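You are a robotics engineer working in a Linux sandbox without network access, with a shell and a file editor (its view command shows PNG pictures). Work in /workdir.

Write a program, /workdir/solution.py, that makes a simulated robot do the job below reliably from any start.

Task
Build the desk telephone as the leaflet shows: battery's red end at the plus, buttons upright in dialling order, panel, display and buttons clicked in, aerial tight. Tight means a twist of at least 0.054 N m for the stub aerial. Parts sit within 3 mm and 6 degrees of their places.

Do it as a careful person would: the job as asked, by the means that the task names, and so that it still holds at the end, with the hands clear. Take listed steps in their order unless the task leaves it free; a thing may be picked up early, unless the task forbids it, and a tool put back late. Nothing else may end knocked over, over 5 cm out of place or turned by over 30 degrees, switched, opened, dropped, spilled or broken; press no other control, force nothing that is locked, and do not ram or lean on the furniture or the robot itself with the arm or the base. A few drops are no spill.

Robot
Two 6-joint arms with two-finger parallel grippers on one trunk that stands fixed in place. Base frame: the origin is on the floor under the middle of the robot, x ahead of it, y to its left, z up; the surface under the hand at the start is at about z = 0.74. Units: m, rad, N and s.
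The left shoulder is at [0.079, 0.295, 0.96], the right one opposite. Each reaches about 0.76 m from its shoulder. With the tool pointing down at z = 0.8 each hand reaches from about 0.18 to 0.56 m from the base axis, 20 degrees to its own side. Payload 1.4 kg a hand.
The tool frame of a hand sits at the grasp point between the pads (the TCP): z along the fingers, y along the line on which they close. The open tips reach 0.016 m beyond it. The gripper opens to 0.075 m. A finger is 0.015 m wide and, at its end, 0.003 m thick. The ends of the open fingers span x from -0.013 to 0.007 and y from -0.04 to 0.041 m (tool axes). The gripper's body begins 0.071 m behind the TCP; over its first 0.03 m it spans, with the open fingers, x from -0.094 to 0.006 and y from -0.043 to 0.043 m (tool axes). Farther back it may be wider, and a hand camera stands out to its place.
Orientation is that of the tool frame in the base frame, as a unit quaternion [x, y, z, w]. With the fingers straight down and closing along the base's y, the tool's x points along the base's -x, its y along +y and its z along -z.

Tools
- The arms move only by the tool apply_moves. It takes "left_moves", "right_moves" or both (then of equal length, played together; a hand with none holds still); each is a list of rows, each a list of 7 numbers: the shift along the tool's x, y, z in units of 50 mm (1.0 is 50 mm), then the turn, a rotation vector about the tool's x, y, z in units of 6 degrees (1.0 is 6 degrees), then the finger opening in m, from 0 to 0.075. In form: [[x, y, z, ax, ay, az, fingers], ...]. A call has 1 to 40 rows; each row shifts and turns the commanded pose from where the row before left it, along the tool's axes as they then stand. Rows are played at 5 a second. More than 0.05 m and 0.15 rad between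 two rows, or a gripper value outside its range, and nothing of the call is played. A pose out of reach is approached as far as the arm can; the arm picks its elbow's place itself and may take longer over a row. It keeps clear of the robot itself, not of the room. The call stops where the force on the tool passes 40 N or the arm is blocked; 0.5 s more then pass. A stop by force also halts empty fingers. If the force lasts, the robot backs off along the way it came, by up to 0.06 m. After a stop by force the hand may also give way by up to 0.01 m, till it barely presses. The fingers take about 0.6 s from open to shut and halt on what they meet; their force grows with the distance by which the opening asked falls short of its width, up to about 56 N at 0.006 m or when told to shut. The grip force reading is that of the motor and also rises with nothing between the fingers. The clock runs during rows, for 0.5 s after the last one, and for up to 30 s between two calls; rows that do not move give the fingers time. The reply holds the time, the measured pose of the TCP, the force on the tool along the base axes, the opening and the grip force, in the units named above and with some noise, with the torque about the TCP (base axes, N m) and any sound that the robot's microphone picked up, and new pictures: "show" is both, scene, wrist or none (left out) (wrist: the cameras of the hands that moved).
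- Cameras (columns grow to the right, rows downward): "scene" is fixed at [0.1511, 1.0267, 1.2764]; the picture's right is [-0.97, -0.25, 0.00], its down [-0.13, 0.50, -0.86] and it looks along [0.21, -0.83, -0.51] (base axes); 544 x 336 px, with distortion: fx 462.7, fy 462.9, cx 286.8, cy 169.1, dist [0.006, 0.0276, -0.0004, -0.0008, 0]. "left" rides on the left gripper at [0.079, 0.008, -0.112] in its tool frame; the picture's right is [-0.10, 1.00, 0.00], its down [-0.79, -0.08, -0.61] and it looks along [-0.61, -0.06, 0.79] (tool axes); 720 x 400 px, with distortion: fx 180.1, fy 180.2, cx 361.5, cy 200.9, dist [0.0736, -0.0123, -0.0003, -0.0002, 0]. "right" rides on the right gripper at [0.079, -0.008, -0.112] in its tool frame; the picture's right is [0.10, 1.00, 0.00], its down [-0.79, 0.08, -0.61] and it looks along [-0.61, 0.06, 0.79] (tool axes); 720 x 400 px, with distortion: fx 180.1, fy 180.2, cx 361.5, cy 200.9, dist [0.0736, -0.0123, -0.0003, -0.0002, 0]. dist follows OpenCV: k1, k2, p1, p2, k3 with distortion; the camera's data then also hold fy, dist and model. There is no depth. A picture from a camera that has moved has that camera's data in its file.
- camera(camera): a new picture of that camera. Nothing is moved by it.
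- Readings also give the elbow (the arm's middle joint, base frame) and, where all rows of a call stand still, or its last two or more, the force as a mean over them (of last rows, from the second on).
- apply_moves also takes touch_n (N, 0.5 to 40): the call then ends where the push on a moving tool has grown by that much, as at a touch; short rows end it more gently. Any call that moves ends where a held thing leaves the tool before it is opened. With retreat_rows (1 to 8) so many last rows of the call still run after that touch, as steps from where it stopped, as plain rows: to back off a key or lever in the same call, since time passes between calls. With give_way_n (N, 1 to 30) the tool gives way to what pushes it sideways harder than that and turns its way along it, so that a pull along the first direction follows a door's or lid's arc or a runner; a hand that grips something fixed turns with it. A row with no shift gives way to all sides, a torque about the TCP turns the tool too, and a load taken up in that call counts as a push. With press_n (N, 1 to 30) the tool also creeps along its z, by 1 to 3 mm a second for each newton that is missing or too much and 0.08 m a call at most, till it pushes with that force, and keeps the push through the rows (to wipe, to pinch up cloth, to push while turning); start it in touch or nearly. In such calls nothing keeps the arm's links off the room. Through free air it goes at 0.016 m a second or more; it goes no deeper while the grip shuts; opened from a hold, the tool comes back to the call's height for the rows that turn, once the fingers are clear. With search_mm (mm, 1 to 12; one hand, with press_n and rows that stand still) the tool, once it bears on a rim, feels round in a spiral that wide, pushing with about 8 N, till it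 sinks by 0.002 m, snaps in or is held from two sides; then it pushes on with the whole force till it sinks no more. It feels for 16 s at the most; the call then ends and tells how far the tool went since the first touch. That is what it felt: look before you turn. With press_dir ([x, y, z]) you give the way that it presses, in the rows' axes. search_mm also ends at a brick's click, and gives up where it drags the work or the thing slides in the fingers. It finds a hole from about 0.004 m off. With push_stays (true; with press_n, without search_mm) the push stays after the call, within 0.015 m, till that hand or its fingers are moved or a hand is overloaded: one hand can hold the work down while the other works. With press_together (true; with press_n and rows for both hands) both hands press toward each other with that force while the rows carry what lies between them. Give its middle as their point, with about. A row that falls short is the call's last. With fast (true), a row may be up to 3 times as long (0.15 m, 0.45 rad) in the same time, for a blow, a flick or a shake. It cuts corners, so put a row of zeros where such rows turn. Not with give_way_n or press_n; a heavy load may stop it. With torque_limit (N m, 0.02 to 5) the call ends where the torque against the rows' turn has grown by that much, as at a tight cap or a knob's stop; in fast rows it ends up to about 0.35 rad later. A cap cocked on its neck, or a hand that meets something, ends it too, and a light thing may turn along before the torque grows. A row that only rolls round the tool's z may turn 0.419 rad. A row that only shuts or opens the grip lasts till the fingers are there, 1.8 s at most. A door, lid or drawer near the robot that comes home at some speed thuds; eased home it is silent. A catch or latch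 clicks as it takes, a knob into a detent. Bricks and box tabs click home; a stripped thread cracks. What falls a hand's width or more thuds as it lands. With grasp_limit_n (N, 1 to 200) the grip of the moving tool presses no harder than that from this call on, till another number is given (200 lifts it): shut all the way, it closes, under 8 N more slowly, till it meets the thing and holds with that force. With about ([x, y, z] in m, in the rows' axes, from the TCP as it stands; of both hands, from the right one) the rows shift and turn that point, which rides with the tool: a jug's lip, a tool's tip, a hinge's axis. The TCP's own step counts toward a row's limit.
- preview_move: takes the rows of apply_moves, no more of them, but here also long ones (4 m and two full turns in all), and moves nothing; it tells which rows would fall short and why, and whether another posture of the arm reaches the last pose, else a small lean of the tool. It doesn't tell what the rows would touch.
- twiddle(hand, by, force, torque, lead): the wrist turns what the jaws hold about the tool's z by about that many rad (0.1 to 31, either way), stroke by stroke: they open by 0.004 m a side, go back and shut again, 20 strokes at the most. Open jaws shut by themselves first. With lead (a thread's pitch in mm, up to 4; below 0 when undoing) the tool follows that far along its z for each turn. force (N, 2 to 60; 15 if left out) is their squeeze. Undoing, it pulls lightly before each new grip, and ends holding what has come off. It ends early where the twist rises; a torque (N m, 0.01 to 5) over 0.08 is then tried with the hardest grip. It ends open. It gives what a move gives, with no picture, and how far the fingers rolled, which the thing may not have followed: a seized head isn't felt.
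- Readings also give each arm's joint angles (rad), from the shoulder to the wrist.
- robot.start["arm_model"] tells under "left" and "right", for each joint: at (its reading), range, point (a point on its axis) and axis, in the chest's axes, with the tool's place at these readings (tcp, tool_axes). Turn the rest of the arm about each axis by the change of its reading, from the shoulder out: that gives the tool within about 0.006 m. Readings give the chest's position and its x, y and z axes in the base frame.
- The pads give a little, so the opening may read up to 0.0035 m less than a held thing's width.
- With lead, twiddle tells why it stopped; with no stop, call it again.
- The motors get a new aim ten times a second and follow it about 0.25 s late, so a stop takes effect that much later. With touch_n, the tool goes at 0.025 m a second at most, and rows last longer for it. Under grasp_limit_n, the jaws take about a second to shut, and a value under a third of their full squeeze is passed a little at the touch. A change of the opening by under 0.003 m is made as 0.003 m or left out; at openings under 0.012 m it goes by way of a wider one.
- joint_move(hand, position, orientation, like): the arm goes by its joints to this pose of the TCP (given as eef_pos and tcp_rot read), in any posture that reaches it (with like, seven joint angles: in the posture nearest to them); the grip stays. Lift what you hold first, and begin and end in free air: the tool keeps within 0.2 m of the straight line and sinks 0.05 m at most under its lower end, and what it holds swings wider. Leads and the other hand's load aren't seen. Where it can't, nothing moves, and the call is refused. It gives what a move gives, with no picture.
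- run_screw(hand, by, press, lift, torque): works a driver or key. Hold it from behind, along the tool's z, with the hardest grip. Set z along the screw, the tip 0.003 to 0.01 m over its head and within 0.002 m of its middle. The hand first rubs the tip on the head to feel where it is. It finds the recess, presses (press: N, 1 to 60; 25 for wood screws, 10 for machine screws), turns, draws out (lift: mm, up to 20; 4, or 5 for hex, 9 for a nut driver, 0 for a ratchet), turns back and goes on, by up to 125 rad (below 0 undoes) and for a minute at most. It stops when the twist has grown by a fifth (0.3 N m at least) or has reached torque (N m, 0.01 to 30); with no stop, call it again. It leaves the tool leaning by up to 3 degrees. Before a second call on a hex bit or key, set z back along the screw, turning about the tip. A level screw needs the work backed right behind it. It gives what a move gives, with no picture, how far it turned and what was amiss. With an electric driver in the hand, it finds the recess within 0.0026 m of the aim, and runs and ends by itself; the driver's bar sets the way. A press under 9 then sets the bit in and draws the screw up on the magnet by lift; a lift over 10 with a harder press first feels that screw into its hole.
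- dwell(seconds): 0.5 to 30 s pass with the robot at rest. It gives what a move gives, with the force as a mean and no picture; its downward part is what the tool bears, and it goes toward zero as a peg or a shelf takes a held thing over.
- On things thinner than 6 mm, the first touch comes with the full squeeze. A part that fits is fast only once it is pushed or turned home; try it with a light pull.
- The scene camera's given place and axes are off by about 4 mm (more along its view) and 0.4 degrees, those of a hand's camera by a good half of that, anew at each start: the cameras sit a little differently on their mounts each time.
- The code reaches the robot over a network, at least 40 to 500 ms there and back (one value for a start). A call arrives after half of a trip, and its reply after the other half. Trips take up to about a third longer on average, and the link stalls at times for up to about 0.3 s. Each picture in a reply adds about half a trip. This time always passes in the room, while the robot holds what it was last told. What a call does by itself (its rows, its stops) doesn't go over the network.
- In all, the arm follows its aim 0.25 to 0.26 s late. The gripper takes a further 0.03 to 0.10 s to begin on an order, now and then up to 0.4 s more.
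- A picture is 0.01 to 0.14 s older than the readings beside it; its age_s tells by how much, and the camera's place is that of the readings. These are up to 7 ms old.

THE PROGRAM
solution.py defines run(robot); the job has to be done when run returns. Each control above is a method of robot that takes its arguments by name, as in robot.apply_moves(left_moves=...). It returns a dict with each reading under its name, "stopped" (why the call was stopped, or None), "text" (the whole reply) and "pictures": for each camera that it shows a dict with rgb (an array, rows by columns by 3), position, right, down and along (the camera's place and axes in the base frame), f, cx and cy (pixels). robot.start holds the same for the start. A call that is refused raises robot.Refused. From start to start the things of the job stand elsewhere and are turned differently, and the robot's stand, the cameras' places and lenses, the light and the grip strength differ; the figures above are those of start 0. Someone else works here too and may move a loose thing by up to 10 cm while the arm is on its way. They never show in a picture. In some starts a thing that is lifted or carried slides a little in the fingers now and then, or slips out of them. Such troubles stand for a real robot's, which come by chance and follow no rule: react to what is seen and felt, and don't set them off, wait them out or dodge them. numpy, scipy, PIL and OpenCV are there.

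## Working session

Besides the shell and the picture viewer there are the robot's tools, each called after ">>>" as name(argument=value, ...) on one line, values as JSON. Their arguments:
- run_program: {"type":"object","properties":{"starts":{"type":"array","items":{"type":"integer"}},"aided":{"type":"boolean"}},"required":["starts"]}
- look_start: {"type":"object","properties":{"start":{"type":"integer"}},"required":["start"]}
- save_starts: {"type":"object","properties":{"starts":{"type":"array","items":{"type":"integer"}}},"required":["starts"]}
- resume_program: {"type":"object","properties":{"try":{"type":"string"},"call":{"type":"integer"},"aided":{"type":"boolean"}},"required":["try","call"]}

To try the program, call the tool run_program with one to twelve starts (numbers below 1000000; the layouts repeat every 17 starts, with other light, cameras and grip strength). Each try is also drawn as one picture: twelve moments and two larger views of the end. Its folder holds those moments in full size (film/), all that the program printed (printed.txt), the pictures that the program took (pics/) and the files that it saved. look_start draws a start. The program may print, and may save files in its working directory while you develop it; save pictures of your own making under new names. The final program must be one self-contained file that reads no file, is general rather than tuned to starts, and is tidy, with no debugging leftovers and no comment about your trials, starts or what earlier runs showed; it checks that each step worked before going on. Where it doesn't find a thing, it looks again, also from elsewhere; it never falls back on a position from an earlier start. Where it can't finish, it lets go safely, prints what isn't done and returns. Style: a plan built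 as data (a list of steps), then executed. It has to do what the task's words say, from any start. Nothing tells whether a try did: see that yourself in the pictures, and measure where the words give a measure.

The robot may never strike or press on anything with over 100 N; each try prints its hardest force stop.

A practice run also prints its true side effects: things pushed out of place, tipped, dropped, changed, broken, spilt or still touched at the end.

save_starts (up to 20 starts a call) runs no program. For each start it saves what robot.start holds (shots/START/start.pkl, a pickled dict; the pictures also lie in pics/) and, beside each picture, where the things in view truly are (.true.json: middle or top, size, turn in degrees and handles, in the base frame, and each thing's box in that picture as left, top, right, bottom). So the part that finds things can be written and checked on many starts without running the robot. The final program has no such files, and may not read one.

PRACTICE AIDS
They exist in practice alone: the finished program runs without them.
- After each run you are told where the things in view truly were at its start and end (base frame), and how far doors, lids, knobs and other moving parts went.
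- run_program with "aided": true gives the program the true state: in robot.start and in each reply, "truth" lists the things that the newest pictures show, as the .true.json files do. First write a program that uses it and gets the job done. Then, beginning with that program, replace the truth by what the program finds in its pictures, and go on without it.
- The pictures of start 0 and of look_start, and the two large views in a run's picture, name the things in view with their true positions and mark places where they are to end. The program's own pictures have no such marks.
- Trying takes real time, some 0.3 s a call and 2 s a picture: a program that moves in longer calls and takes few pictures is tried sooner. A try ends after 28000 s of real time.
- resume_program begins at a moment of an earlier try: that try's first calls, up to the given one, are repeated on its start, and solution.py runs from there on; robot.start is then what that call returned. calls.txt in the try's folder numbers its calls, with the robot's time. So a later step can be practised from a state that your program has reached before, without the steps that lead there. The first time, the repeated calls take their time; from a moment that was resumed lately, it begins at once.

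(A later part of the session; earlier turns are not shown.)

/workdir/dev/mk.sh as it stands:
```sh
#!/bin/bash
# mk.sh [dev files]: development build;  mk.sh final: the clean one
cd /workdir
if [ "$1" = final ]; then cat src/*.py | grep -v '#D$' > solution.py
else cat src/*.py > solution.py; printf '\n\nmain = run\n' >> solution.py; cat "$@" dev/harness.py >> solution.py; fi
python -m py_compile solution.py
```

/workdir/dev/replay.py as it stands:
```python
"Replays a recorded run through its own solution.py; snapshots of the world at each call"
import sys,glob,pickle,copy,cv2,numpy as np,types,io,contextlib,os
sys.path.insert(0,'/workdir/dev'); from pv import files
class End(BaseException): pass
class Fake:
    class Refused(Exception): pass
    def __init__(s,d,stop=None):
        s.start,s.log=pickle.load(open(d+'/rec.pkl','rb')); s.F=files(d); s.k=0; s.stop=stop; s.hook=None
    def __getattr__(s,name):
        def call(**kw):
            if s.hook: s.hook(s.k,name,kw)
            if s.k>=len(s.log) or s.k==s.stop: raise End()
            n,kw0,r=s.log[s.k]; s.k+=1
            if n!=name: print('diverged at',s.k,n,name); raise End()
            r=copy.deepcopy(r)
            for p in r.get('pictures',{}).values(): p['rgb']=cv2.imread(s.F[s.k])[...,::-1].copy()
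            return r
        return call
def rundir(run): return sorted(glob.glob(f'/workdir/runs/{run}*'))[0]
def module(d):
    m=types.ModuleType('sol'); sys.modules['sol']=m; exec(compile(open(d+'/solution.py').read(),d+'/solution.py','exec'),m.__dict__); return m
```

```bash
cd /workdir; for d in runs/0[0-4]*; do if [ -f $d/printed.txt ] && ! grep -q SLIPPED $d/notes.txt 2>/dev/null; then grep -H -i "left the fingers\|left the tool\|no longer seen" $d/printed.txt | sed 's/runs\///; s/printed.txt:Trouble on the way to//' | cut -c1-140; fi; done; dev/mk.sh
```

```text
011_start0/printed.txt:<run_path>.Trouble: the right arm was held up: stopped in row 10 (right hand): the held thing left the tool; the comm
015_start0/printed.txt:<run_path>.Trouble: the left arm was held up: stopped in row 2 (left hand): the held thing left the tool; the command
020_start51/ fit the display: the left arm was held up: stopped in row 1 (left hand): the held thing left the tool; the commanded pose is no
020_start51/ screw on the aerial: the display is no longer seen in the fingers.
020_start51/ screw on the aerial: the display is no longer seen in the fingers.
020_start51/ screw on the aerial: the display is no longer seen in the fingers.
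020_start51/ screw on the aerial: the display is no longer seen in the fingers.
020_start51/ screw on the aerial: the display is no longer seen in the fingers.
020_start59/ fit the display: the right arm was held up: stopped in row 1 (right hand): the held thing left the tool; the commanded pose is 
020_start59/ screw on the aerial: the display is no longer seen in the fingers.
020_start59/ screw on the aerial: the display is no longer seen in the fingers.
020_start59/ screw on the aerial: the display is no longer seen in the fingers.
020_start59/ screw on the aerial: the display is no longer seen in the fingers.
020_start59/ screw on the aerial: the display is no longer seen in the fingers.
024_start57/printed.txt:grip 15/15/0 lim 0.10 rolled 0.66 total 20.4 z 826.2 Tz -0.03 [2.3, 3.0, 0.7]  stopped in row 14 (right hand): the h
025_start57/printed.txt:0.04:0.018/0.09 0.08:0.052/0.15 0.12:0.103/0.01stopped in row 2 (right hand): the held thing left the tool; the comm
029_start57/printed.txt:scan 0.020 lag/Tz: 16/10 24/5 21/10 16/9 25/11 22/12 19/9 20/12 17/10 29/14 10/-3stopped in row 2 (right hand): the 
032_start104/ set the base in place: the left arm was held up: stopped in row 1 (left hand): the held thing left the tool; the commanded pos
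032_start104/ set the base in place: the base is no longer seen in the fingers.
032_start104/ set the base in place: the base is no longer seen in the fingers.
032_start104/ set the base in place: the base is no longer seen in the fingers.
032_start104/ set the base in place: the base is no longer seen in the fingers.
032_start104/ set the base in place: the base is no longer seen in the fingers.
032_start104/ take the hands clear: the base is no longer seen in the fingers.
032_start104/ take the hands clear: the base is no longer seen in the fingers.
032_start104/ take the hands clear: the base is no longer seen in the fingers.
032_start104/ take the hands clear: the base is no longer seen in the fingers.
032_start104/ take the hands clear: the base is no longer seen in the fingers.
032_start104/ take the hands clear: the base is no longer seen in the fingers.
032_start107/ fit button 2: the right arm was held up: stopped in row 5 (right hand): the held thing left the tool; the commanded pose is no
034_start120/ set the base in place: the left arm was held up: stopped in row 1 (left hand): the held thing left the tool; the commanded pos
035_start127/ fit the speaker: the left arm was held up: stopped in row 4 (left hand): the held thing left the tool; the commanded pose is n
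035_start129/ fit button 0: the right arm was held up: stopped in row 18 (right hand): the held thing left the tool; the commanded pose is n
038_start132/ lay the handset in its cradle: the left arm was held up: stopped in row 4 (left hand): the held thing left the tool; the comma
038_start133/ fit button 0: the right arm was held up: stopped in row 6 (right hand): the held thing left the tool; the commanded pose is no
039_start165/ lay the handset in its cradle: the left arm was held up: stopped in row 8 (left hand): the held thing left the tool; the comma
```

>>> run_program(starts=[153,154,155,156,157,166])

```text
start 153: the program ran to its end; ended at 1772 s after 903 calls; force stops 0; side effects: none; picture: runs/054_start153/film.png
truly, at the start (base frame, m): telephone base middle [0.381, 0.135, 0.758], turned -94.0 degrees; phone cell pack middle [0.211, 0.363, 0.752], turned -109.0 degrees; round loudspeaker middle [0.425, 0.558, 0.753], turned -55.0 degrees; main circuit board middle [0.498, -0.075, 0.759], turned -90.0 degrees; cordless handset middle [0.365, 0.448, 0.764], turned -90.0 degrees; keypad panel middle [0.365, 0.33, 0.758], turned -90.0 degrees; display unit middle [0.509, -0.261, 0.755], turned -55.0 degrees; number one button middle [0.273, -0.199, 0.753], turned -132.0 degrees; number two button middle [0.344, -0.098, 0.753], turned 53.0 degrees; number three button middle [0.231, -0.085, 0.753], turned -68.0 degrees; number four button middle [0.364, -0.175, 0.753], turned 78.0 degrees; number five button middle [0.31, -0.082, 0.754], turned -97.0 degrees; number six button middle [0.414, -0.03, 0.754], turned -82.0 degrees; call button middle [0.324, 0.002, 0.753], turned 57.0 degrees; number seven button middle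 [0.38, -0.123, 0.753], turned 91.0 degrees; number eight button middle [0.232, 0.058, 0.753], turned 148.0 degrees
truly, at the end (base frame, m): telephone base middle [0.388, 0.123, 0.758], turned -97.0 degrees; cordless handset middle [0.396, 0.188, 0.78], turned -96.0 degrees; keypad panel middle [0.385, 0.094, 0.778], turned -97.0 degrees; display unit middle [0.446, 0.101, 0.789], turned -96.0 degrees; number one button middle [0.404, 0.142, 0.781], turned -97.0 degrees; number two button middle [0.401, 0.11, 0.781], turned -97.0 degrees; number three button middle [0.397, 0.078, 0.781], turned -96.0 degrees; number four button middle [0.378, 0.145, 0.781], turned -97.0 degrees; number five button middle [0.374, 0.113, 0.781], turned -97.0 degrees; number six button middle [0.37, 0.081, 0.781], turned -97.0 degrees; call button middle [0.393, 0.046, 0.781], turned -97.0 degrees; number seven button middle [0.351, 0.148, 0.781], turned -96.0 degrees; number eight button middle [0.347, 0.116, 0.781], turned -97.0 degrees; number nine button middle [0.343, 0.084, 0.781], turned -97.0 degrees; star button middle [0.324, 0.151, 0.781], turned -97.0 degrees; number zero button middle [0.32, 0.119, 0.781], turned -97.0 degrees
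Trouble on the way to fit button 3: the button 3 is not where it was.
Looking for the button 3.
Trouble on the way to fit button *: the button * sits badly in the fingers.
The telephone is built.
calls 903 cpu 235 MB 917

start 154: the program ran to its end; ended at 1983 s after 992 calls; force stops 0; side effects: none; picture: runs/054_start154/film.png
truly, at the start (base frame, m): telephone base middle [0.515, 0.08, 0.758], turned -90.0 degrees; phone cell pack middle [0.389, 0.358, 0.752], turned -96.0 degrees; round loudspeaker middle [0.45, 0.416, 0.753], turned 118.0 degrees; main circuit board middle [0.648, -0.125, 0.759], turned -90.0 degrees; cordless handset middle [0.587, 0.402, 0.764], turned -96.0 degrees; keypad panel middle [0.515, 0.28, 0.758], turned -90.0 degrees; display unit middle [0.413, -0.329, 0.755], turned 43.0 degrees; number one button middle [0.395, -0.244, 0.753], turned -166.0 degrees; number two button middle [0.512, -0.132, 0.754], turned -86.0 degrees; number three button middle [0.376, -0.12, 0.753], turned 81.0 degrees; number four button middle [0.496, -0.263, 0.753], turned 172.0 degrees; number five button middle [0.46, -0.132, 0.754], turned -97.0 degrees; number six button middle [0.565, -0.041, 0.753], turned 99.0 degrees; call button middle [0.46, -0.08, 0.754], turned -87.0 degrees; number seven button middle [0.532, -0.187, 0.753], turned -42.0 degrees; number eight button middle [0.361, -0.008, 0.753], turned -34.0 degrees
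truly, at the end (base frame, m): telephone base middle [0.446, 0.105, 0.758], turned 174.0 degrees; cordless handset middle [0.512, 0.098, 0.78], turned 174.0 degrees; keypad panel middle [0.417, 0.109, 0.778], turned 174.0 degrees; display unit middle [0.424, 0.047, 0.789], turned 174.0 degrees; number one button middle [0.465, 0.089, 0.781], turned 174.0 degrees; number two button middle [0.433, 0.093, 0.781], turned 173.0 degrees; number three button middle [0.401, 0.096, 0.781], turned 174.0 degrees; number four button middle [0.468, 0.116, 0.781], turned 174.0 degrees; number five button middle [0.436, 0.12, 0.781], turned 175.0 degrees; number six button middle [0.404, 0.123, 0.781], turned 174.0 degrees; call button middle [0.37, 0.099, 0.781], turned 174.0 degrees; number seven button middle [0.471, 0.143, 0.781], turned 174.0 degrees; number eight button middle [0.439, 0.146, 0.781], turned 174.0 degrees; number nine button middle [0.407, 0.15, 0.781], turned 174.0 degrees; star button middle [0.474, 0.17, 0.781], turned 174.0 degrees; number zero button middle [0.442, 0.173, 0.781], turned 174.0 degrees
Looking for the button 5.
The telephone is built.
calls 992 cpu 213 MB 803

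start 155: the program ran to its end; ended at 1669 s after 846 calls; force stops 0; side effects: none; picture: runs/054_start155/film.png
truly, at the start (base frame, m): telephone base middle [0.465, -0.02, 0.758], turned -90.0 degrees; phone cell pack middle [0.364, 0.308, 0.752], turned -77.0 degrees; round loudspeaker middle [0.325, 0.38, 0.753], turned -3.0 degrees; main circuit board middle [0.598, -0.225, 0.759], turned -90.0 degrees; cordless handset middle [0.505, 0.387, 0.764], turned 72.0 degrees; keypad panel middle [0.465, 0.18, 0.758], turned -90.0 degrees; display unit middle [0.445, -0.392, 0.755], turned -179.0 degrees; number one button middle [0.332, -0.33, 0.753], turned 50.0 degrees; number two button middle [0.478, -0.233, 0.753], turned 171.0 degrees; number three button middle [0.373, -0.252, 0.753], turned 176.0 degrees; number four button middle [0.448, -0.318, 0.753], turned -178.0 degrees; number five button middle [0.41, -0.232, 0.754], turned -97.0 degrees; number six button middle [0.5, -0.155, 0.753], turned 7.0 degrees; call button middle [0.393, -0.161, 0.753], turned 106.0 degrees; number seven button middle [0.462, -0.284, 0.754], turned -96.0 degrees; number eight button middle [0.317, -0.157, 0.753], turned 28.0 degrees
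truly, at the end (base frame, m): telephone base middle [0.417, -0.034, 0.758], turned -168.0 degrees; cordless handset middle [0.482, -0.021, 0.78], turned 12.0 degrees; keypad panel middle [0.389, -0.04, 0.778], turned -168.0 degrees; display unit middle [0.415, -0.096, 0.789], turned -168.0 degrees; number one button middle [0.44, -0.043, 0.781], turned -168.0 degrees; number two button middle [0.409, -0.05, 0.781], turned -168.0 degrees; number three button middle [0.378, -0.057, 0.781], turned -168.0 degrees; number four button middle [0.435, -0.017, 0.781], turned -168.0 degrees; number five button middle [0.403, -0.024, 0.781], turned -168.0 degrees; number six button middle [0.372, -0.031, 0.781], turned -168.0 degrees; call button middle [0.347, -0.064, 0.781], turned -168.0 degrees; number seven button middle [0.429, 0.009, 0.781], turned -168.0 degrees; number eight button middle [0.398, 0.003, 0.781], turned -168.0 degrees; number nine button middle [0.366, -0.004, 0.781], turned -168.0 degrees; star button middle [0.423, 0.036, 0.781], turned -168.0 degrees; number zero button middle [0.392, 0.029, 0.781], turned -168.0 degrees
Trouble on the way to set the base in place: the right arm was held up: stopped in row 7 (right hand): the held thing left the tool; the commanded pose is now the measured one.
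Looking for the base.
The telephone is built.
calls 846 cpu 219 MB 852

start 156: the program ran to its end; ended at 2259 s after 1125 calls; force stops 0; side effects: none; picture: runs/054_start156/film.png
truly, at the start (base frame, m): telephone base middle [0.507, 0.075, 0.758], turned 158.0 degrees; phone cell pack middle [0.521, 0.404, 0.752], turned -23.0 degrees; round loudspeaker middle [0.44, 0.477, 0.753], turned -159.0 degrees; main circuit board middle [0.648, -0.125, 0.759], turned -90.0 degrees; cordless handset middle [0.619, 0.472, 0.764], turned -19.0 degrees; keypad panel middle [0.515, 0.28, 0.758], turned -90.0 degrees; display unit middle [0.659, -0.239, 0.755], turned -96.0 degrees; number one button middle [0.428, -0.218, 0.753], turned -85.0 degrees; number two button middle [0.531, -0.124, 0.753], turned 75.0 degrees; number three button middle [0.408, -0.132, 0.754], turned -91.0 degrees; number four button middle [0.542, -0.23, 0.753], turned -115.0 degrees; number five button middle [0.46, -0.132, 0.754], turned -97.0 degrees; number six button middle [0.586, -0.082, 0.753], turned 174.0 degrees; call button middle [0.46, -0.08, 0.754], turned -87.0 degrees; number seven button middle [0.512, -0.184, 0.754], turned -96.0 degrees; number eight button middle [0.343, -0.003, 0.75], turned 164.0 degrees
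truly, at the end (base frame, m): telephone base middle [0.446, 0.098, 0.758], turned 172.0 degrees; cordless handset middle [0.511, 0.088, 0.78], turned 173.0 degrees; keypad panel middle [0.417, 0.102, 0.778], turned 172.0 degrees; display unit middle [0.423, 0.04, 0.789], turned 172.0 degrees; number one button middle [0.464, 0.081, 0.781], turned 172.0 degrees; number two button middle [0.433, 0.085, 0.781], turned 173.0 degrees; number three button middle [0.401, 0.09, 0.781], turned 172.0 degrees; number four button middle [0.468, 0.108, 0.781], turned 171.0 degrees; number five button middle [0.436, 0.112, 0.781], turned 172.0 degrees; number six button middle [0.405, 0.116, 0.781], turned 172.0 degrees; call button middle [0.369, 0.094, 0.781], turned 172.0 degrees; number seven button middle [0.472, 0.134, 0.781], turned 173.0 degrees; number eight button middle [0.44, 0.139, 0.781], turned 173.0 degrees; number nine button middle [0.408, 0.143, 0.781], turned 172.0 degrees; star button middle [0.475, 0.161, 0.781], turned 172.0 degrees; number zero button middle [0.444, 0.166, 0.781], turned 173.0 degrees
Looking for the display.
Trouble on the way to fit button 8: the button 8 sits badly in the fingers.
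The telephone is built.
calls 1125 cpu 254 MB 878

start 157: the program ran to its end; ended at 1635 s after 850 calls; force stops 0; side effects: none; picture: runs/054_start157/film.png
truly, at the start (base frame, m): telephone base middle [0.465, -0.07, 0.758], turned -90.0 degrees; phone cell pack middle [0.324, 0.216, 0.752], turned -137.0 degrees; round loudspeaker middle [0.302, 0.042, 0.753], turned -168.0 degrees; main circuit board middle [0.598, -0.275, 0.759], turned -90.0 degrees; cordless handset middle [0.513, 0.286, 0.764], turned -50.0 degrees; keypad panel middle [0.465, 0.13, 0.758], turned -90.0 degrees; display unit middle [0.624, -0.441, 0.755], turned -72.0 degrees; number one button middle [0.342, -0.386, 0.753], turned -18.0 degrees; number two button middle [0.462, -0.282, 0.754], turned -86.0 degrees; number three button middle [0.345, -0.267, 0.753], turned -108.0 degrees; number four button middle [0.462, -0.386, 0.754], turned -89.0 degrees; number five button middle [0.41, -0.282, 0.754], turned -97.0 degrees; number six button middle [0.512, -0.252, 0.753], turned 7.0 degrees; call button middle [0.41, -0.23, 0.754], turned -87.0 degrees; number seven button middle [0.462, -0.334, 0.754], turned -96.0 degrees; number eight button middle [0.338, -0.151, 0.753], turned -150.0 degrees
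truly, at the end (base frame, m): telephone base middle [0.452, -0.1, 0.758], turned -164.0 degrees; cordless handset middle [0.515, -0.081, 0.78], turned -163.0 degrees; keypad panel middle [0.424, -0.108, 0.778], turned -164.0 degrees; display unit middle [0.454, -0.162, 0.789], turned -164.0 degrees; number one button middle [0.476, -0.108, 0.781], turned -164.0 degrees; number two button middle [0.445, -0.117, 0.781], turned -164.0 degrees; number three button middle [0.414, -0.125, 0.781], turned -164.0 degrees; number four button middle [0.468, -0.082, 0.781], turned -165.0 degrees; number five button middle [0.437, -0.091, 0.781], turned -165.0 degrees; number six button middle [0.407, -0.1, 0.781], turned -164.0 degrees; call button middle [0.383, -0.134, 0.781], turned -164.0 degrees; number seven button middle [0.461, -0.056, 0.781], turned -164.0 degrees; number eight button middle [0.43, -0.065, 0.781], turned -164.0 degrees; number nine button middle [0.399, -0.074, 0.781], turned -164.0 degrees; star button middle [0.453, -0.03, 0.781], turned -165.0 degrees; number zero button middle [0.422, -0.039, 0.781], turned -164.0 degrees
The telephone is built.
calls 850 cpu 175 MB 1106

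start 166: the program ran to its end; ended at 1963 s after 900 calls; force stops 0; side effects: none; picture: runs/054_start166/film.png
truly, at the start (base frame, m): telephone base middle [0.381, 0.049, 0.758], turned 90.0 degrees; phone cell pack middle [0.349, 0.463, 0.751], turned -146.0 degrees; round loudspeaker middle [0.261, 0.201, 0.753], turned 6.0 degrees; main circuit board middle [0.548, -0.175, 0.759], turned -90.0 degrees; cordless handset middle [0.478, 0.464, 0.762], turned 134.0 degrees; keypad panel middle [0.415, 0.23, 0.758], turned -90.0 degrees; display unit middle [0.546, -0.364, 0.755], turned -174.0 degrees; number one button middle [0.308, -0.286, 0.754], turned -94.0 degrees; number two button middle [0.412, -0.182, 0.754], turned -86.0 degrees; number three button middle [0.308, -0.182, 0.754], turned -91.0 degrees; number four button middle [0.412, -0.286, 0.754], turned -89.0 degrees; number five button middle [0.377, -0.211, 0.753], turned -104.0 degrees; number six button middle [0.463, -0.099, 0.753], turned 167.0 degrees; call button middle [0.341, -0.113, 0.753], turned -74.0 degrees; number seven button middle [0.434, -0.229, 0.753], turned -69.0 degrees; number eight button middle [0.261, -0.09, 0.753], turned -58.0 degrees
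truly, at the end (base frame, m): telephone base middle [0.383, 0.055, 0.758], turned 87.0 degrees; cordless handset middle [0.38, -0.011, 0.78], turned 87.0 degrees; keypad panel middle [0.384, 0.084, 0.778], turned 87.0 degrees; display unit middle [0.324, 0.073, 0.789], turned 87.0 degrees; number one button middle [0.368, 0.035, 0.781], turned 88.0 degrees; number two button middle [0.369, 0.067, 0.781], turned 87.0 degrees; number three button middle [0.371, 0.099, 0.781], turned 87.0 degrees; number four button middle [0.395, 0.034, 0.781], turned 88.0 degrees; number five button middle [0.396, 0.066, 0.781], turned 87.0 degrees; number six button middle [0.398, 0.098, 0.781], turned 87.0 degrees; call button middle [0.372, 0.131, 0.781], turned 88.0 degrees; number seven button middle [0.422, 0.032, 0.781], turned 87.0 degrees; number eight button middle [0.423, 0.064, 0.781], turned 87.0 degrees; number nine button middle [0.425, 0.096, 0.781], turned 87.0 degrees; star button middle [0.449, 0.031, 0.781], turned 87.0 degrees; number zero button middle [0.45, 0.063, 0.781], turned 87.0 degrees
The telephone is built.
calls 900 cpu 229 MB 889
```

```bash
cd /workdir; ls runs/054_start153 runs/054_start153/film; for s in 153 154 155 156 157 166; do echo == $s; grep " stroke " runs/054_start$s/notes.txt | tail -4 | cut -c1-110; grep -E "done (battery|speaker|board|aerial|handset|button #)" runs/054_start$s/notes.txt | sed 's/  */ /g' | cut -c1-120; done; ls dev
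```

```text
runs/054_start153:
calls.txt
film
film.png
notes.txt
pics
printed.txt
rec.pkl
solution.py
states.pkl

runs/054_start153/film:
00_0s.png
01_50s.png
02_122s.png
03_194s.png
04_304s.png
05_422s.png
06_648s.png
07_847s.png
08_1045s.png
09_1290s.png
10_1506s.png
11_1772s.png
== 153
#859    stroke 1.05 19.2 0.0122 0.04 -0.02 [-5.7, 5.7, 0.4] stopped in row 26  []
#864    stroke 0.04 19.2 0.0122 0.14 -0.15 [6.1, -3.7, 3.6] stopped in row 3 ( []
#869    stroke 0.03 19.2 0.0122 0.06 -0.14 [6.0, -4.0, 2.9] stopped in row 3 ( []
#874    stroke 0.03 19.3 0.0122 0.1 -0.11 [4.8, -2.4, 3.2] stopped in row 3 ( []
#55 done speaker 0.73 [ 0.6 1.6 3.1 -3.8 1.7 2.4] 3.9 []
#57 done speaker 0.62 [ 1.2 0.3 -0.8 -1.5 -1.3 1.3] 1.5 []
#93 done battery 0.71 [ 0.3 0.2 -0.6 2.2 2.3 -1.4] 1.4 []
#122 done board 0.86 [ 0.5 0.4 -0.9 0. -0.2 -0.1] 1.1 []
#707 done button # 0.94 [-0.1 0.2 0.5 1.9 -0.1 1.1] 0.7 ['snap']
#759 done aerial 0.63 [ 1.2 0.8 -0.8 -0. -0.3 4.1] 1.6 []
#899 done handset 0.56 [ 0.1 -0.3 0. 0.5 -0.2 0.2] 0.6 []
== 154
#945    stroke 0.79 18.9 0.0122 0.02 -0.05 [3.6, -1.3, 1.9] stopped in row 21  []
#952    stroke 0.01 18.9 0.012 0.04 -0.02 [4.6, -2.1, 2.6] stopped in row 3 ( []
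#957    stroke 0.02 19.0 0.012 0.02 -0.12 [4.5, -2.6, 3.2] stopped in row 3 ( []
#962    stroke 0.02 19.0 0.012 0.01 0.0 [4.1, -0.8, 0.7] stopped in row 3 ( []
#68 done speaker 0.71 [ 1.6 1.4 2.9 -1.7 -0.6 0.4] 3.6 []
#70 done speaker 0.64 [ 1.3 -0. -0.1 -2.1 -2.8 0.7] 1.2 []
#94 done battery 0.58 [-0.6 -1.4 0.5 -0.6 -0.5 -0.1] 1.6 []
#137 done board 0.86 [ 0.3 -0.1 -0.7 0.1 -0.4 0.2] 0.8 []
#812 done button # 0.98 [ 0. 0.1 0.6 -2.3 0.5 -0.6] 0.9 ['snap']
#870 done aerial 0.61 [ 0.3 -1.1 -0.4 -0.4 0.1 -1.7] 1.0 []
#988 done handset 0.72 [ 0.4 -0.6 0.4 0.3 -0. -0.2] 0.9 []
== 155
#792    stroke 0.80 18.9 0.0121 0.05 0.04 [-0.4, 0.3, 0.5] stopped in row 20  []
#799    stroke 0.03 18.9 0.0121 0.05 -0.13 [2.4, 3.0, 2.3] stopped in row 3 ( []
#810    stroke 0.04 19.0 0.0121 0.05 -0.15 [2.3, 2.5, 2.4] stopped in row 4 ( []
#815    stroke 0.06 19.0 0.0121 0.03 -0.12 [3.0, 3.3, 1.6] stopped in row 4 ( []
#87 done speaker 0.68 [1.9 1.2 3.7 1.2 1.5 2.5] 4.4 []
#89 done speaker 0.61 [-0.1 0.5 0.5 -0.2 2.3 -0.6] 0.9 []
#112 done battery 0.68 [ 0.1 -0.4 -0.3 2.1 0.2 -0.1] 0.9 []
#137 done board 0.75 [ 0.3 0. -0.7 0.3 -0.2 -0.1] 0.8 []
#688 done button # 0.95 [-0. 0.3 0.1 1.6 1. 0.1] 0.3 ['snap']
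#727 done aerial 0.57 [-0.1 0.6 -0.1 0.2 -0. 0.6] 0.6 []
#842 done handset 0.75 [ 0.6 -0.5 0.3 0.2 0.2 -0.1] 1.0 []
== 156
#1053    stroke 0.83 19.0 0.0121 0.01 -0.12 [5.4, -2.6, 3.6] stopped in row 21  []
#1062    stroke 0.03 19.0 0.0122 0.02 -0.13 [4.6, -1.7, 2.9] stopped in row 3 ( []
#1067    stroke 0.04 19.1 0.0122 0.0 -0.1 [3.5, -1.6, 2.3] stopped in row 3 ( []
#1072    stroke 0.02 19.1 0.0122 0.0 -0.15 [5.4, -2.3, 3.2] stopped in row 3 ( []
#68 done speaker 0.66 [ 1.1 1.5 2.5 -1.7 -0.1 0.7] 3.2 []
#70 done speaker 0.64 [ 0.8 -0.8 0.2 -4.4 -2.9 0.3] 1.2 []
#94 done battery 0.75 [ 0.3 0.3 -1.3 -0.2 0.2 -0.3] 1.4 []
#135 done board 0.80 [ 0.6 -0.2 -1. 0.4 -0.7 0.3] 1.3 []
#917 done button # 0.95 [ 0.1 -0.1 1.2 -4.8 -0.5 0.8] 1.6 ['snap']
#973 done aerial 0.50 [ 0.6 -0.9 -0.3 -0.3 -0. -0.3] 0.9 []
#1121 done handset 0.66 [-0.3 -0.4 0.3 0.6 0. 0.3] 1.0 []
== 157
#785    stroke 0.63 18.8 0.0119 0.03 -0.12 [-4.7, 0.2, -0.2] stopped in row 17  []
#790    stroke 0.03 18.8 0.0122 0.04 -0.04 [-0.4, 1.0, 0.2] stopped in row 3 ( []
#795    stroke 0.01 18.8 0.0122 0.02 -0.04 [-2.8, -0.9, 1.1] stopped in row 3 ( []
#800    stroke 0.02 18.8 0.0122 0.06 -0.07 [0.3, -0.1, 1.3] stopped in row 3 ( []
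#76 done speaker 0.66 [-1.3 0.4 1.1 2.4 3.2 -0.2] 1.7 []
#99 done battery 0.76 [-0.2 1. -2.4 1. -1.5 -0.6] 2.7 []
#129 done board 0.75 [ 0.1 0.5 -0.6 -0.4 -0.2 -0.5] 0.9 []
#659 done button # 0.98 [-0.2 0.2 0.3 -1.8 0.5 -0.4] 0.7 ['snap']
#694 done aerial 0.70 [ 0.4 -1.2 -0.7 -0.2 0.4 1. ] 1.5 []
#846 done handset 0.61 [-0. 0.3 -0.5 -0.5 -0.6 0.4] 1.1 []
== 166
#851    stroke 0.79 18.9 0.0122 0.03 -0.11 [0.7, -0.2, 0.8] stopped in row 20  []
#856    stroke 0.03 18.9 0.0122 0.05 -0.11 [2.0, -1.6, 1.6] stopped in row 3 ( []
#863    stroke 0.03 18.9 0.0122 0.06 -0.15 [4.9, -0.5, 1.0] stopped in row 3 ( []
#868    stroke 0.04 19.0 0.0122 0.05 -0.08 [2.8, -0.7, 1.4] stopped in row 3 ( []
#54 done speaker 0.67 [ 1.2 1.9 1.4 3.6 -0.5 -2.5] 2.6 []
#75 done battery 0.77 [ 0.5 -0.3 -1.3 3.2 1.9 -1.3] 2.0 []
#102 done board 0.89 [ 0.5 -0.7 0.2 -0.1 -0.1 -0.2] 0.9 []
#721 done button # 0.96 [ 0.1 -0.1 0.6 -0.1 -2. -0.4] 0.7 ['snap']
#776 done aerial 0.49 [-0.4 -0.3 0.3 -0. 0.2 -1.2] 0.5 []
#896 done handset 0.62 [ 0.7 -0.4 -0.1 0.4 -0.2 -0.1] 0.9 []
at_trouble.py
ba.py
ba0.py
calls.py
data.py
ex1.py
ex10.py
ex11.py
ex12.py
ex2.py
ex3.py
ex4.py
ex5.py
ex6.py
ex7.py
ex8.py
ex9.py
exlib.py
g_collect.py
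g_collect8.py
g_make.py
grips.py
harness.py
held_collect.py
ins.py
kin0.py
known0.py
lib0.py
load.py
mk.sh
models.py
n.sh
pv.py
r_collect.py
r_eval.py
replay.py
resume.sh
save.sh
sheet.py
snap.py
state.py
t_drift.py
t_drift2.py
t_eight.py
t_false.py
t_find.py
t_fing.py
t_fing2.py
t_hand.py
t_heap.py
t_held.py
t_held2.py
t_held3.py
t_held4.py
t_lag.py
t_lag2.py
t_look.py
t_over.py
t_ph.py
t_plan.py
t_rails.py
t_read.py
t_sup.py
t_why.py
t_why2.py
t_why3.py
track.py
tw_lib.py
tw_lib2.py
v5.py
vis0.py
widths.py
x_aer.py
x_drop.py
x_flip.py
x_slip.py
x_slip2.py
xarm.py
```

View /workdir/runs/054_start155/film.png

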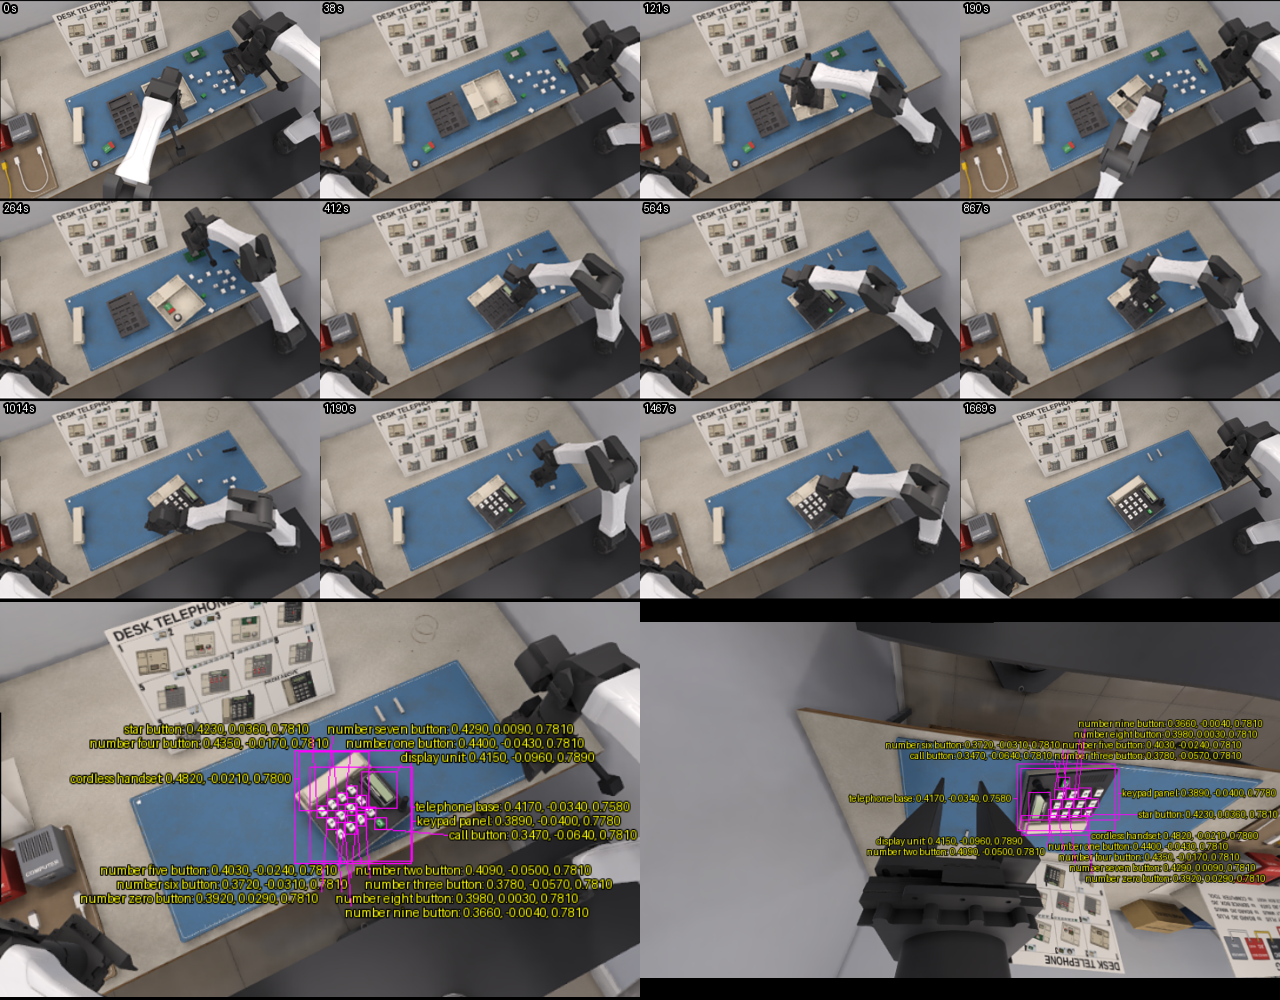

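```bash
cd /workdir; cat dev/t_heap.py dev/state.py dev/at_trouble.py; grep -n "SLIPPED\|TROUBLE\|Finder\|found" runs/053_start27/notes.txt | sed 's/  */ /g' | cut -c1-170 | sed -n 30,90p
```

```text
"t_heap.py RUN [n…]: the heap finder on collected drops"
import sys,time,zlib; sys.path.insert(0,'/workdir/dev')
from replay import *
from sheet import sheet
src=''.join(open(f).read() for f in sorted(glob.glob('/workdir/src/*.py')))+'\nmain=run\n'+open('/workdir/dev/harness.py').read()
m=types.ModuleType('sol'); sys.modules['sol']=m; exec(compile(src,'sol','exec'),m.__dict__)
class R: n=0
m.Rec.now=R; m.note=lambda *a: print('   ',*a)
class U(m.Unpk):
    def find_class(s,mod,name): return getattr(m,name) if hasattr(m,name) and mod.split('.')[0] not in ('numpy','scipy','collections') else super().find_class(mod,name)
def load(f):
    W,part,vs,truths=U(io.BytesIO(zlib.decompress(open(f,'rb').read()))).load(); views=[]
    for n,T,blocked,tone,pic,rgb in vs:
        v=m.View({**pic,'rgb':rgb}); v.T,v.blocked,v.mat_tone=T,blocked,tone; views.append(v)
    truth={t['name']:t for tr in truths for t in tr or ()}
    return W,part,views,truth
def overlay(view,bodies,at,z=4,r=45):
    im=cv2.resize((255*(view.rgb/255.)**.75).astype(np.uint8),None,fx=z,fy=z,interpolation=cv2.INTER_CUBIC)
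    for b in bodies:
        for p in view.project(m.apply(b.T,b.shape.points[view.seen(b)])): cv2.circle(im,tuple(((p+.5)*z).astype(int)),1,(255,0,0),-1)
    u,v=((view.project(at[None])[0])*z).astype(int); im=np.pad(im,((r*z,)*2,(r*z,)*2,(0,0)))
    u,v=np.clip(u,0,720*z),np.clip(v,0,400*z)
    return im[v:v+2*r*z,u:u+2*r*z][::-1,::-1].copy()
if __name__=='__main__':
    d=rundir(sys.argv[1]); ims=[]
    for k,f in enumerate(sorted(glob.glob(d+'/drop*.pkl'))):
        if sys.argv[2:] and str(k) not in sys.argv[2:]: continue
        W,part,views,truth=load(f); t0=time.time()
        for p in W.parts.values():
            if p.fitted and p.kind is m.BUTTON and p.last_seen is not None and p.name not in ('button 1','button 2','button call'): p.fitted,p.T=False,None
        parts=[p for p in W.missing() if p.kind is part.kind]
        print(k,part.name,len(parts),len(views)); m.find_missing(W,[F(W,views,part.last_seen,0.13) for F in (m.Finder,m.HeapFinder)])
        off=W.phone.middle-np.array([t for n,t in truth.items() if 'telephone base' in n][0]['centre']) if any('telephone base' in n for n in truth) else np.zeros(3)
        off[2]=0
        for p in parts:
            if p.T is None: print('      none'); continue
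            n,t=min(truth.items(),key=lambda nt:np.linalg.norm(nt[1]['centre']+off-p.middle))
            print('     ',n,((p.middle-off-t['centre'])*1000).round(0),'tilt',t.get('tilt'),'%.0f'%m.angle_between(p.T[:3,2],m.UP))
        print('      %.0f s'%(time.time()-t0))
        big=part.shape.radius>0.03
        ims+=[overlay(v,[p for p in parts if p.T is not None],np.r_[part.last_seen[:2],0.785],2 if big else 3,120 if big else 80) for v in views[:2]]
    sheet(ims,4,'/tmp/a.png')
"state(run, title): the World at a step's start, under the present code"
import sys; sys.path.insert(0,'/workdir/dev')
from replay import *
import zlib
def state(run,title,m=None):
    m=m or module('/workdir'); d=rundir(run); S=pickle.load(open(d+'/states.pkl','rb'))
    n=[k for k,v in S.items() if title in v[0]][0]
    F=Fake(d); F.k=n; R=m.Rec(F); R.n=n
    t,W=m.Unpk(io.BytesIO(zlib.decompress(S[n][1]))).load()
    for name,fresh in m.all_parts().items():
        for k,v in vars(fresh).items():
            if k in ('seat','depth','spot') or not hasattr(W.parts[name],k): setattr(W.parts[name],k,v)
    m.note=lambda *a: print(*a)
    return m,W
"at_trouble.py RUN title n: /tmp/state.py holding the world at the first recovery from call n on"
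import sys; sys.path.insert(0,'/workdir/dev')
from state import *
import base64
run,title,stop=sys.argv[1:4]
d=rundir(run); m,W=state(run,title,module(d)); m.note=lambda *a:None
class Stop(BaseException): pass
rec=m.recover
step=[s for s in m.PLAN if title in s.title][0]
def recover(world):
    if world.robot.n>=int(stop):
        f=io.BytesIO(); m.Pk(f).dump((step.title,world))
        open(sys.argv[4],'w').write('STATE = %r\nSTEPS = 1\ndef prepare(world): recover(world)\n'%base64.b85encode(zlib.compress(f.getvalue())))
        print('saved at',world.robot.n); raise Stop
    return rec(world)
m.recover=recover
try: m._carry_out(W,step)
except Stop: pass
47:#30 found button # [ 0.45 -0.03 0.75] False [0.03 0.01 1. ]
62:#30 Finder 0.52/0.60 0.22/0.24 0.20/0.21 0.16/0.23
63:#30 found base [0.53 0.12 0.76] False [-0. 0. 1.]
64:#30 Finder 0.77/0.59 0.18/0.20 0.18/0.19 0.18/0.29
65:#30 found panel [0.46 0.33 0.76] False [-0. 0. 1.]
66:#30 Finder 0.53/0.57 0.35/0.30 0.35/0.23 0.34/0.20
67:#30 found handset [0.53 0.54 0.76] False [ 0. -0.01 1. ]
68:#30 Finder 0.59/0.72
69:#30 found board [ 0.59 -0.08 0.76] False [0. 0. 1.]
70:#30 Finder 0.64/0.77 0.21/0.16 0.18/0.29 0.14/0.16
71:#30 found display [ 0.56 -0.28 0.76] False [-0.02 -0. 1. ]
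72:#30 Finder 0.68/0.66 0.07/0.19
73:#30 found battery [0.34 0.19 0.75] False [-0. 0.01 1. ]
74:#30 Finder 0.80/0.76 0.25/0.23 0.21/0.20 0.21/0.20
75:#30 found speaker [0.35 0.52 0.75] False [-0.01 0. 1. ]
76:#30 Finder 0.65/0.68 0.46/0.25 0.22/0.23 0.14/0.33
77:#30 found aerial [ 0.5 -0.27 0.75] False [ 0. 1. -0.06]
78:#30 Finder 0.74/0.62 0.74/0.79 0.73/0.68 0.72/0.51 0.72/0.65 0.72/0.70 0.71/0.69 0.70/0.73 0.70/0.67 0.69/0.54 0.67/0.69 0.66/0.70 0.58/0.72 0.30/0.24 0.26/0.28 0.24/0
79:#30 found button 1 [ 0.4 -0.09 0.75] False [ 0.01 -0.01 1. ]
80:#30 found button 2 [ 0.43 -0.21 0.75] False [-0. 1. 0.02]
81:#30 found button 3 [ 0.42 -0.16 0.75] False [0.01 1. 0.01]
82:#30 found button call [ 0.3 -0.07 0.75] False [ 0.01 1. -0.01]
83:#30 found button 4 [ 0.35 -0.09 0.75] False [-0.03 0.03 1. ]
84:#30 found button 5 [ 0.45 -0.14 0.75] False [-0. -0.04 1. ]
85:#30 found button 6 [ 0.47 -0.21 0.75] False [-0.01 1. 0.05]
86:#30 found button 7 [ 0.39 -0.03 0.75] False [ 0. 1. -0.02]
87:#30 found button 8 [ 0.34 -0.18 0.75] False [-0.01 1. -0.03]
88:#30 found button 9 [ 0.45 -0.09 0.75] False [-0. -0.03 1. ]
89:#30 found button * [ 0.35 -0.14 0.75] False [-0.02 0.01 1. ]
90:#30 found button 0 [ 0.45 -0.03 0.75] False [ 0.01 -0.02 1. ]
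91:#30 found button # [ 0.51 -0.03 0.75] False [ 0.01 -0.05 1. ]
119:#59 SLIPPED speaker [0.41 0.2 0.79] 0.0 
120:#59 TROUBLE fit the speaker dropped for a test
124:#67 Finder 
125:#67 Finder 0.26/0.30 0.24/0.38 0.21/0.31 0.21/0.30
126:#67 HeapFinder 0.66/0.40 0.49/0.37 0.40/0.00 0.39/0.00
127:#67 HeapFinder 0.71/0.69 0.47/0.00 0.45/0.00 0.44/0.44
128:#67 found speaker [0.41 0.2 0.76] True [-0.01 0.1 -0.99]
150:#102 Finder 0.78/0.69 0.16/0.18 0.13/0.22 0.09/0.16
151:#102 Finder 0.59/0.30 0.24/0.25 0.20/0.26 0.20/0.24
152:#102 HeapFinder 0.48/0.19 0.46/0.17 0.37/0.23 0.29/0.27
153:#102 HeapFinder 0.39/0.00 0.39/0.00 0.38/0.00 0.37/0.41
154:#102 found speaker [0.34 0.13 0.75] False [-0. 0.01 1. ]
182:#136 SLIPPED battery [0.47 0.2 0.79] 0.0 
183:#136 TROUBLE fit the battery dropped for a test
187:#144 Finder 
188:#144 Finder 
189:#144 HeapFinder 0.59/0.68 0.06/0.19
190:#144 HeapFinder 0.28/0.45
191:#144 found battery [0.47 0.21 0.76] True [ 0.01 -0.12 0.99]
229:#196 SLIPPED board [0.39 0.07 0.79] 0.0 
230:#196 TROUBLE fit the board dropped for a test
234:#204 Finder 0.18/0.21
235:#204 HeapFinder 0.15/0.70 0.06/0.08
236:#204 found board [0.38 0.06 0.77] True [0.4 0. 0.91]
295:#284 SLIPPED display [ 0.37 -0.02 0.79] 0.0 
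296:#284 TROUBLE fit the display dropped for a test
300:#292 Finder 0.14/0.13 0.11/0.13 0.11/0.13 0.10/0.12
301:#292 Finder 0.39/0.48 0.34/0.48 0.34/0.37 0.33/0.52
302:#292 HeapFinder 0.62/0.83 0.38/0.28 0.26/0.17 0.17/0.08
303:#292 HeapFinder 0.85/0.66 0.72/0.81 0.61/0.64 0.58/0.39
```

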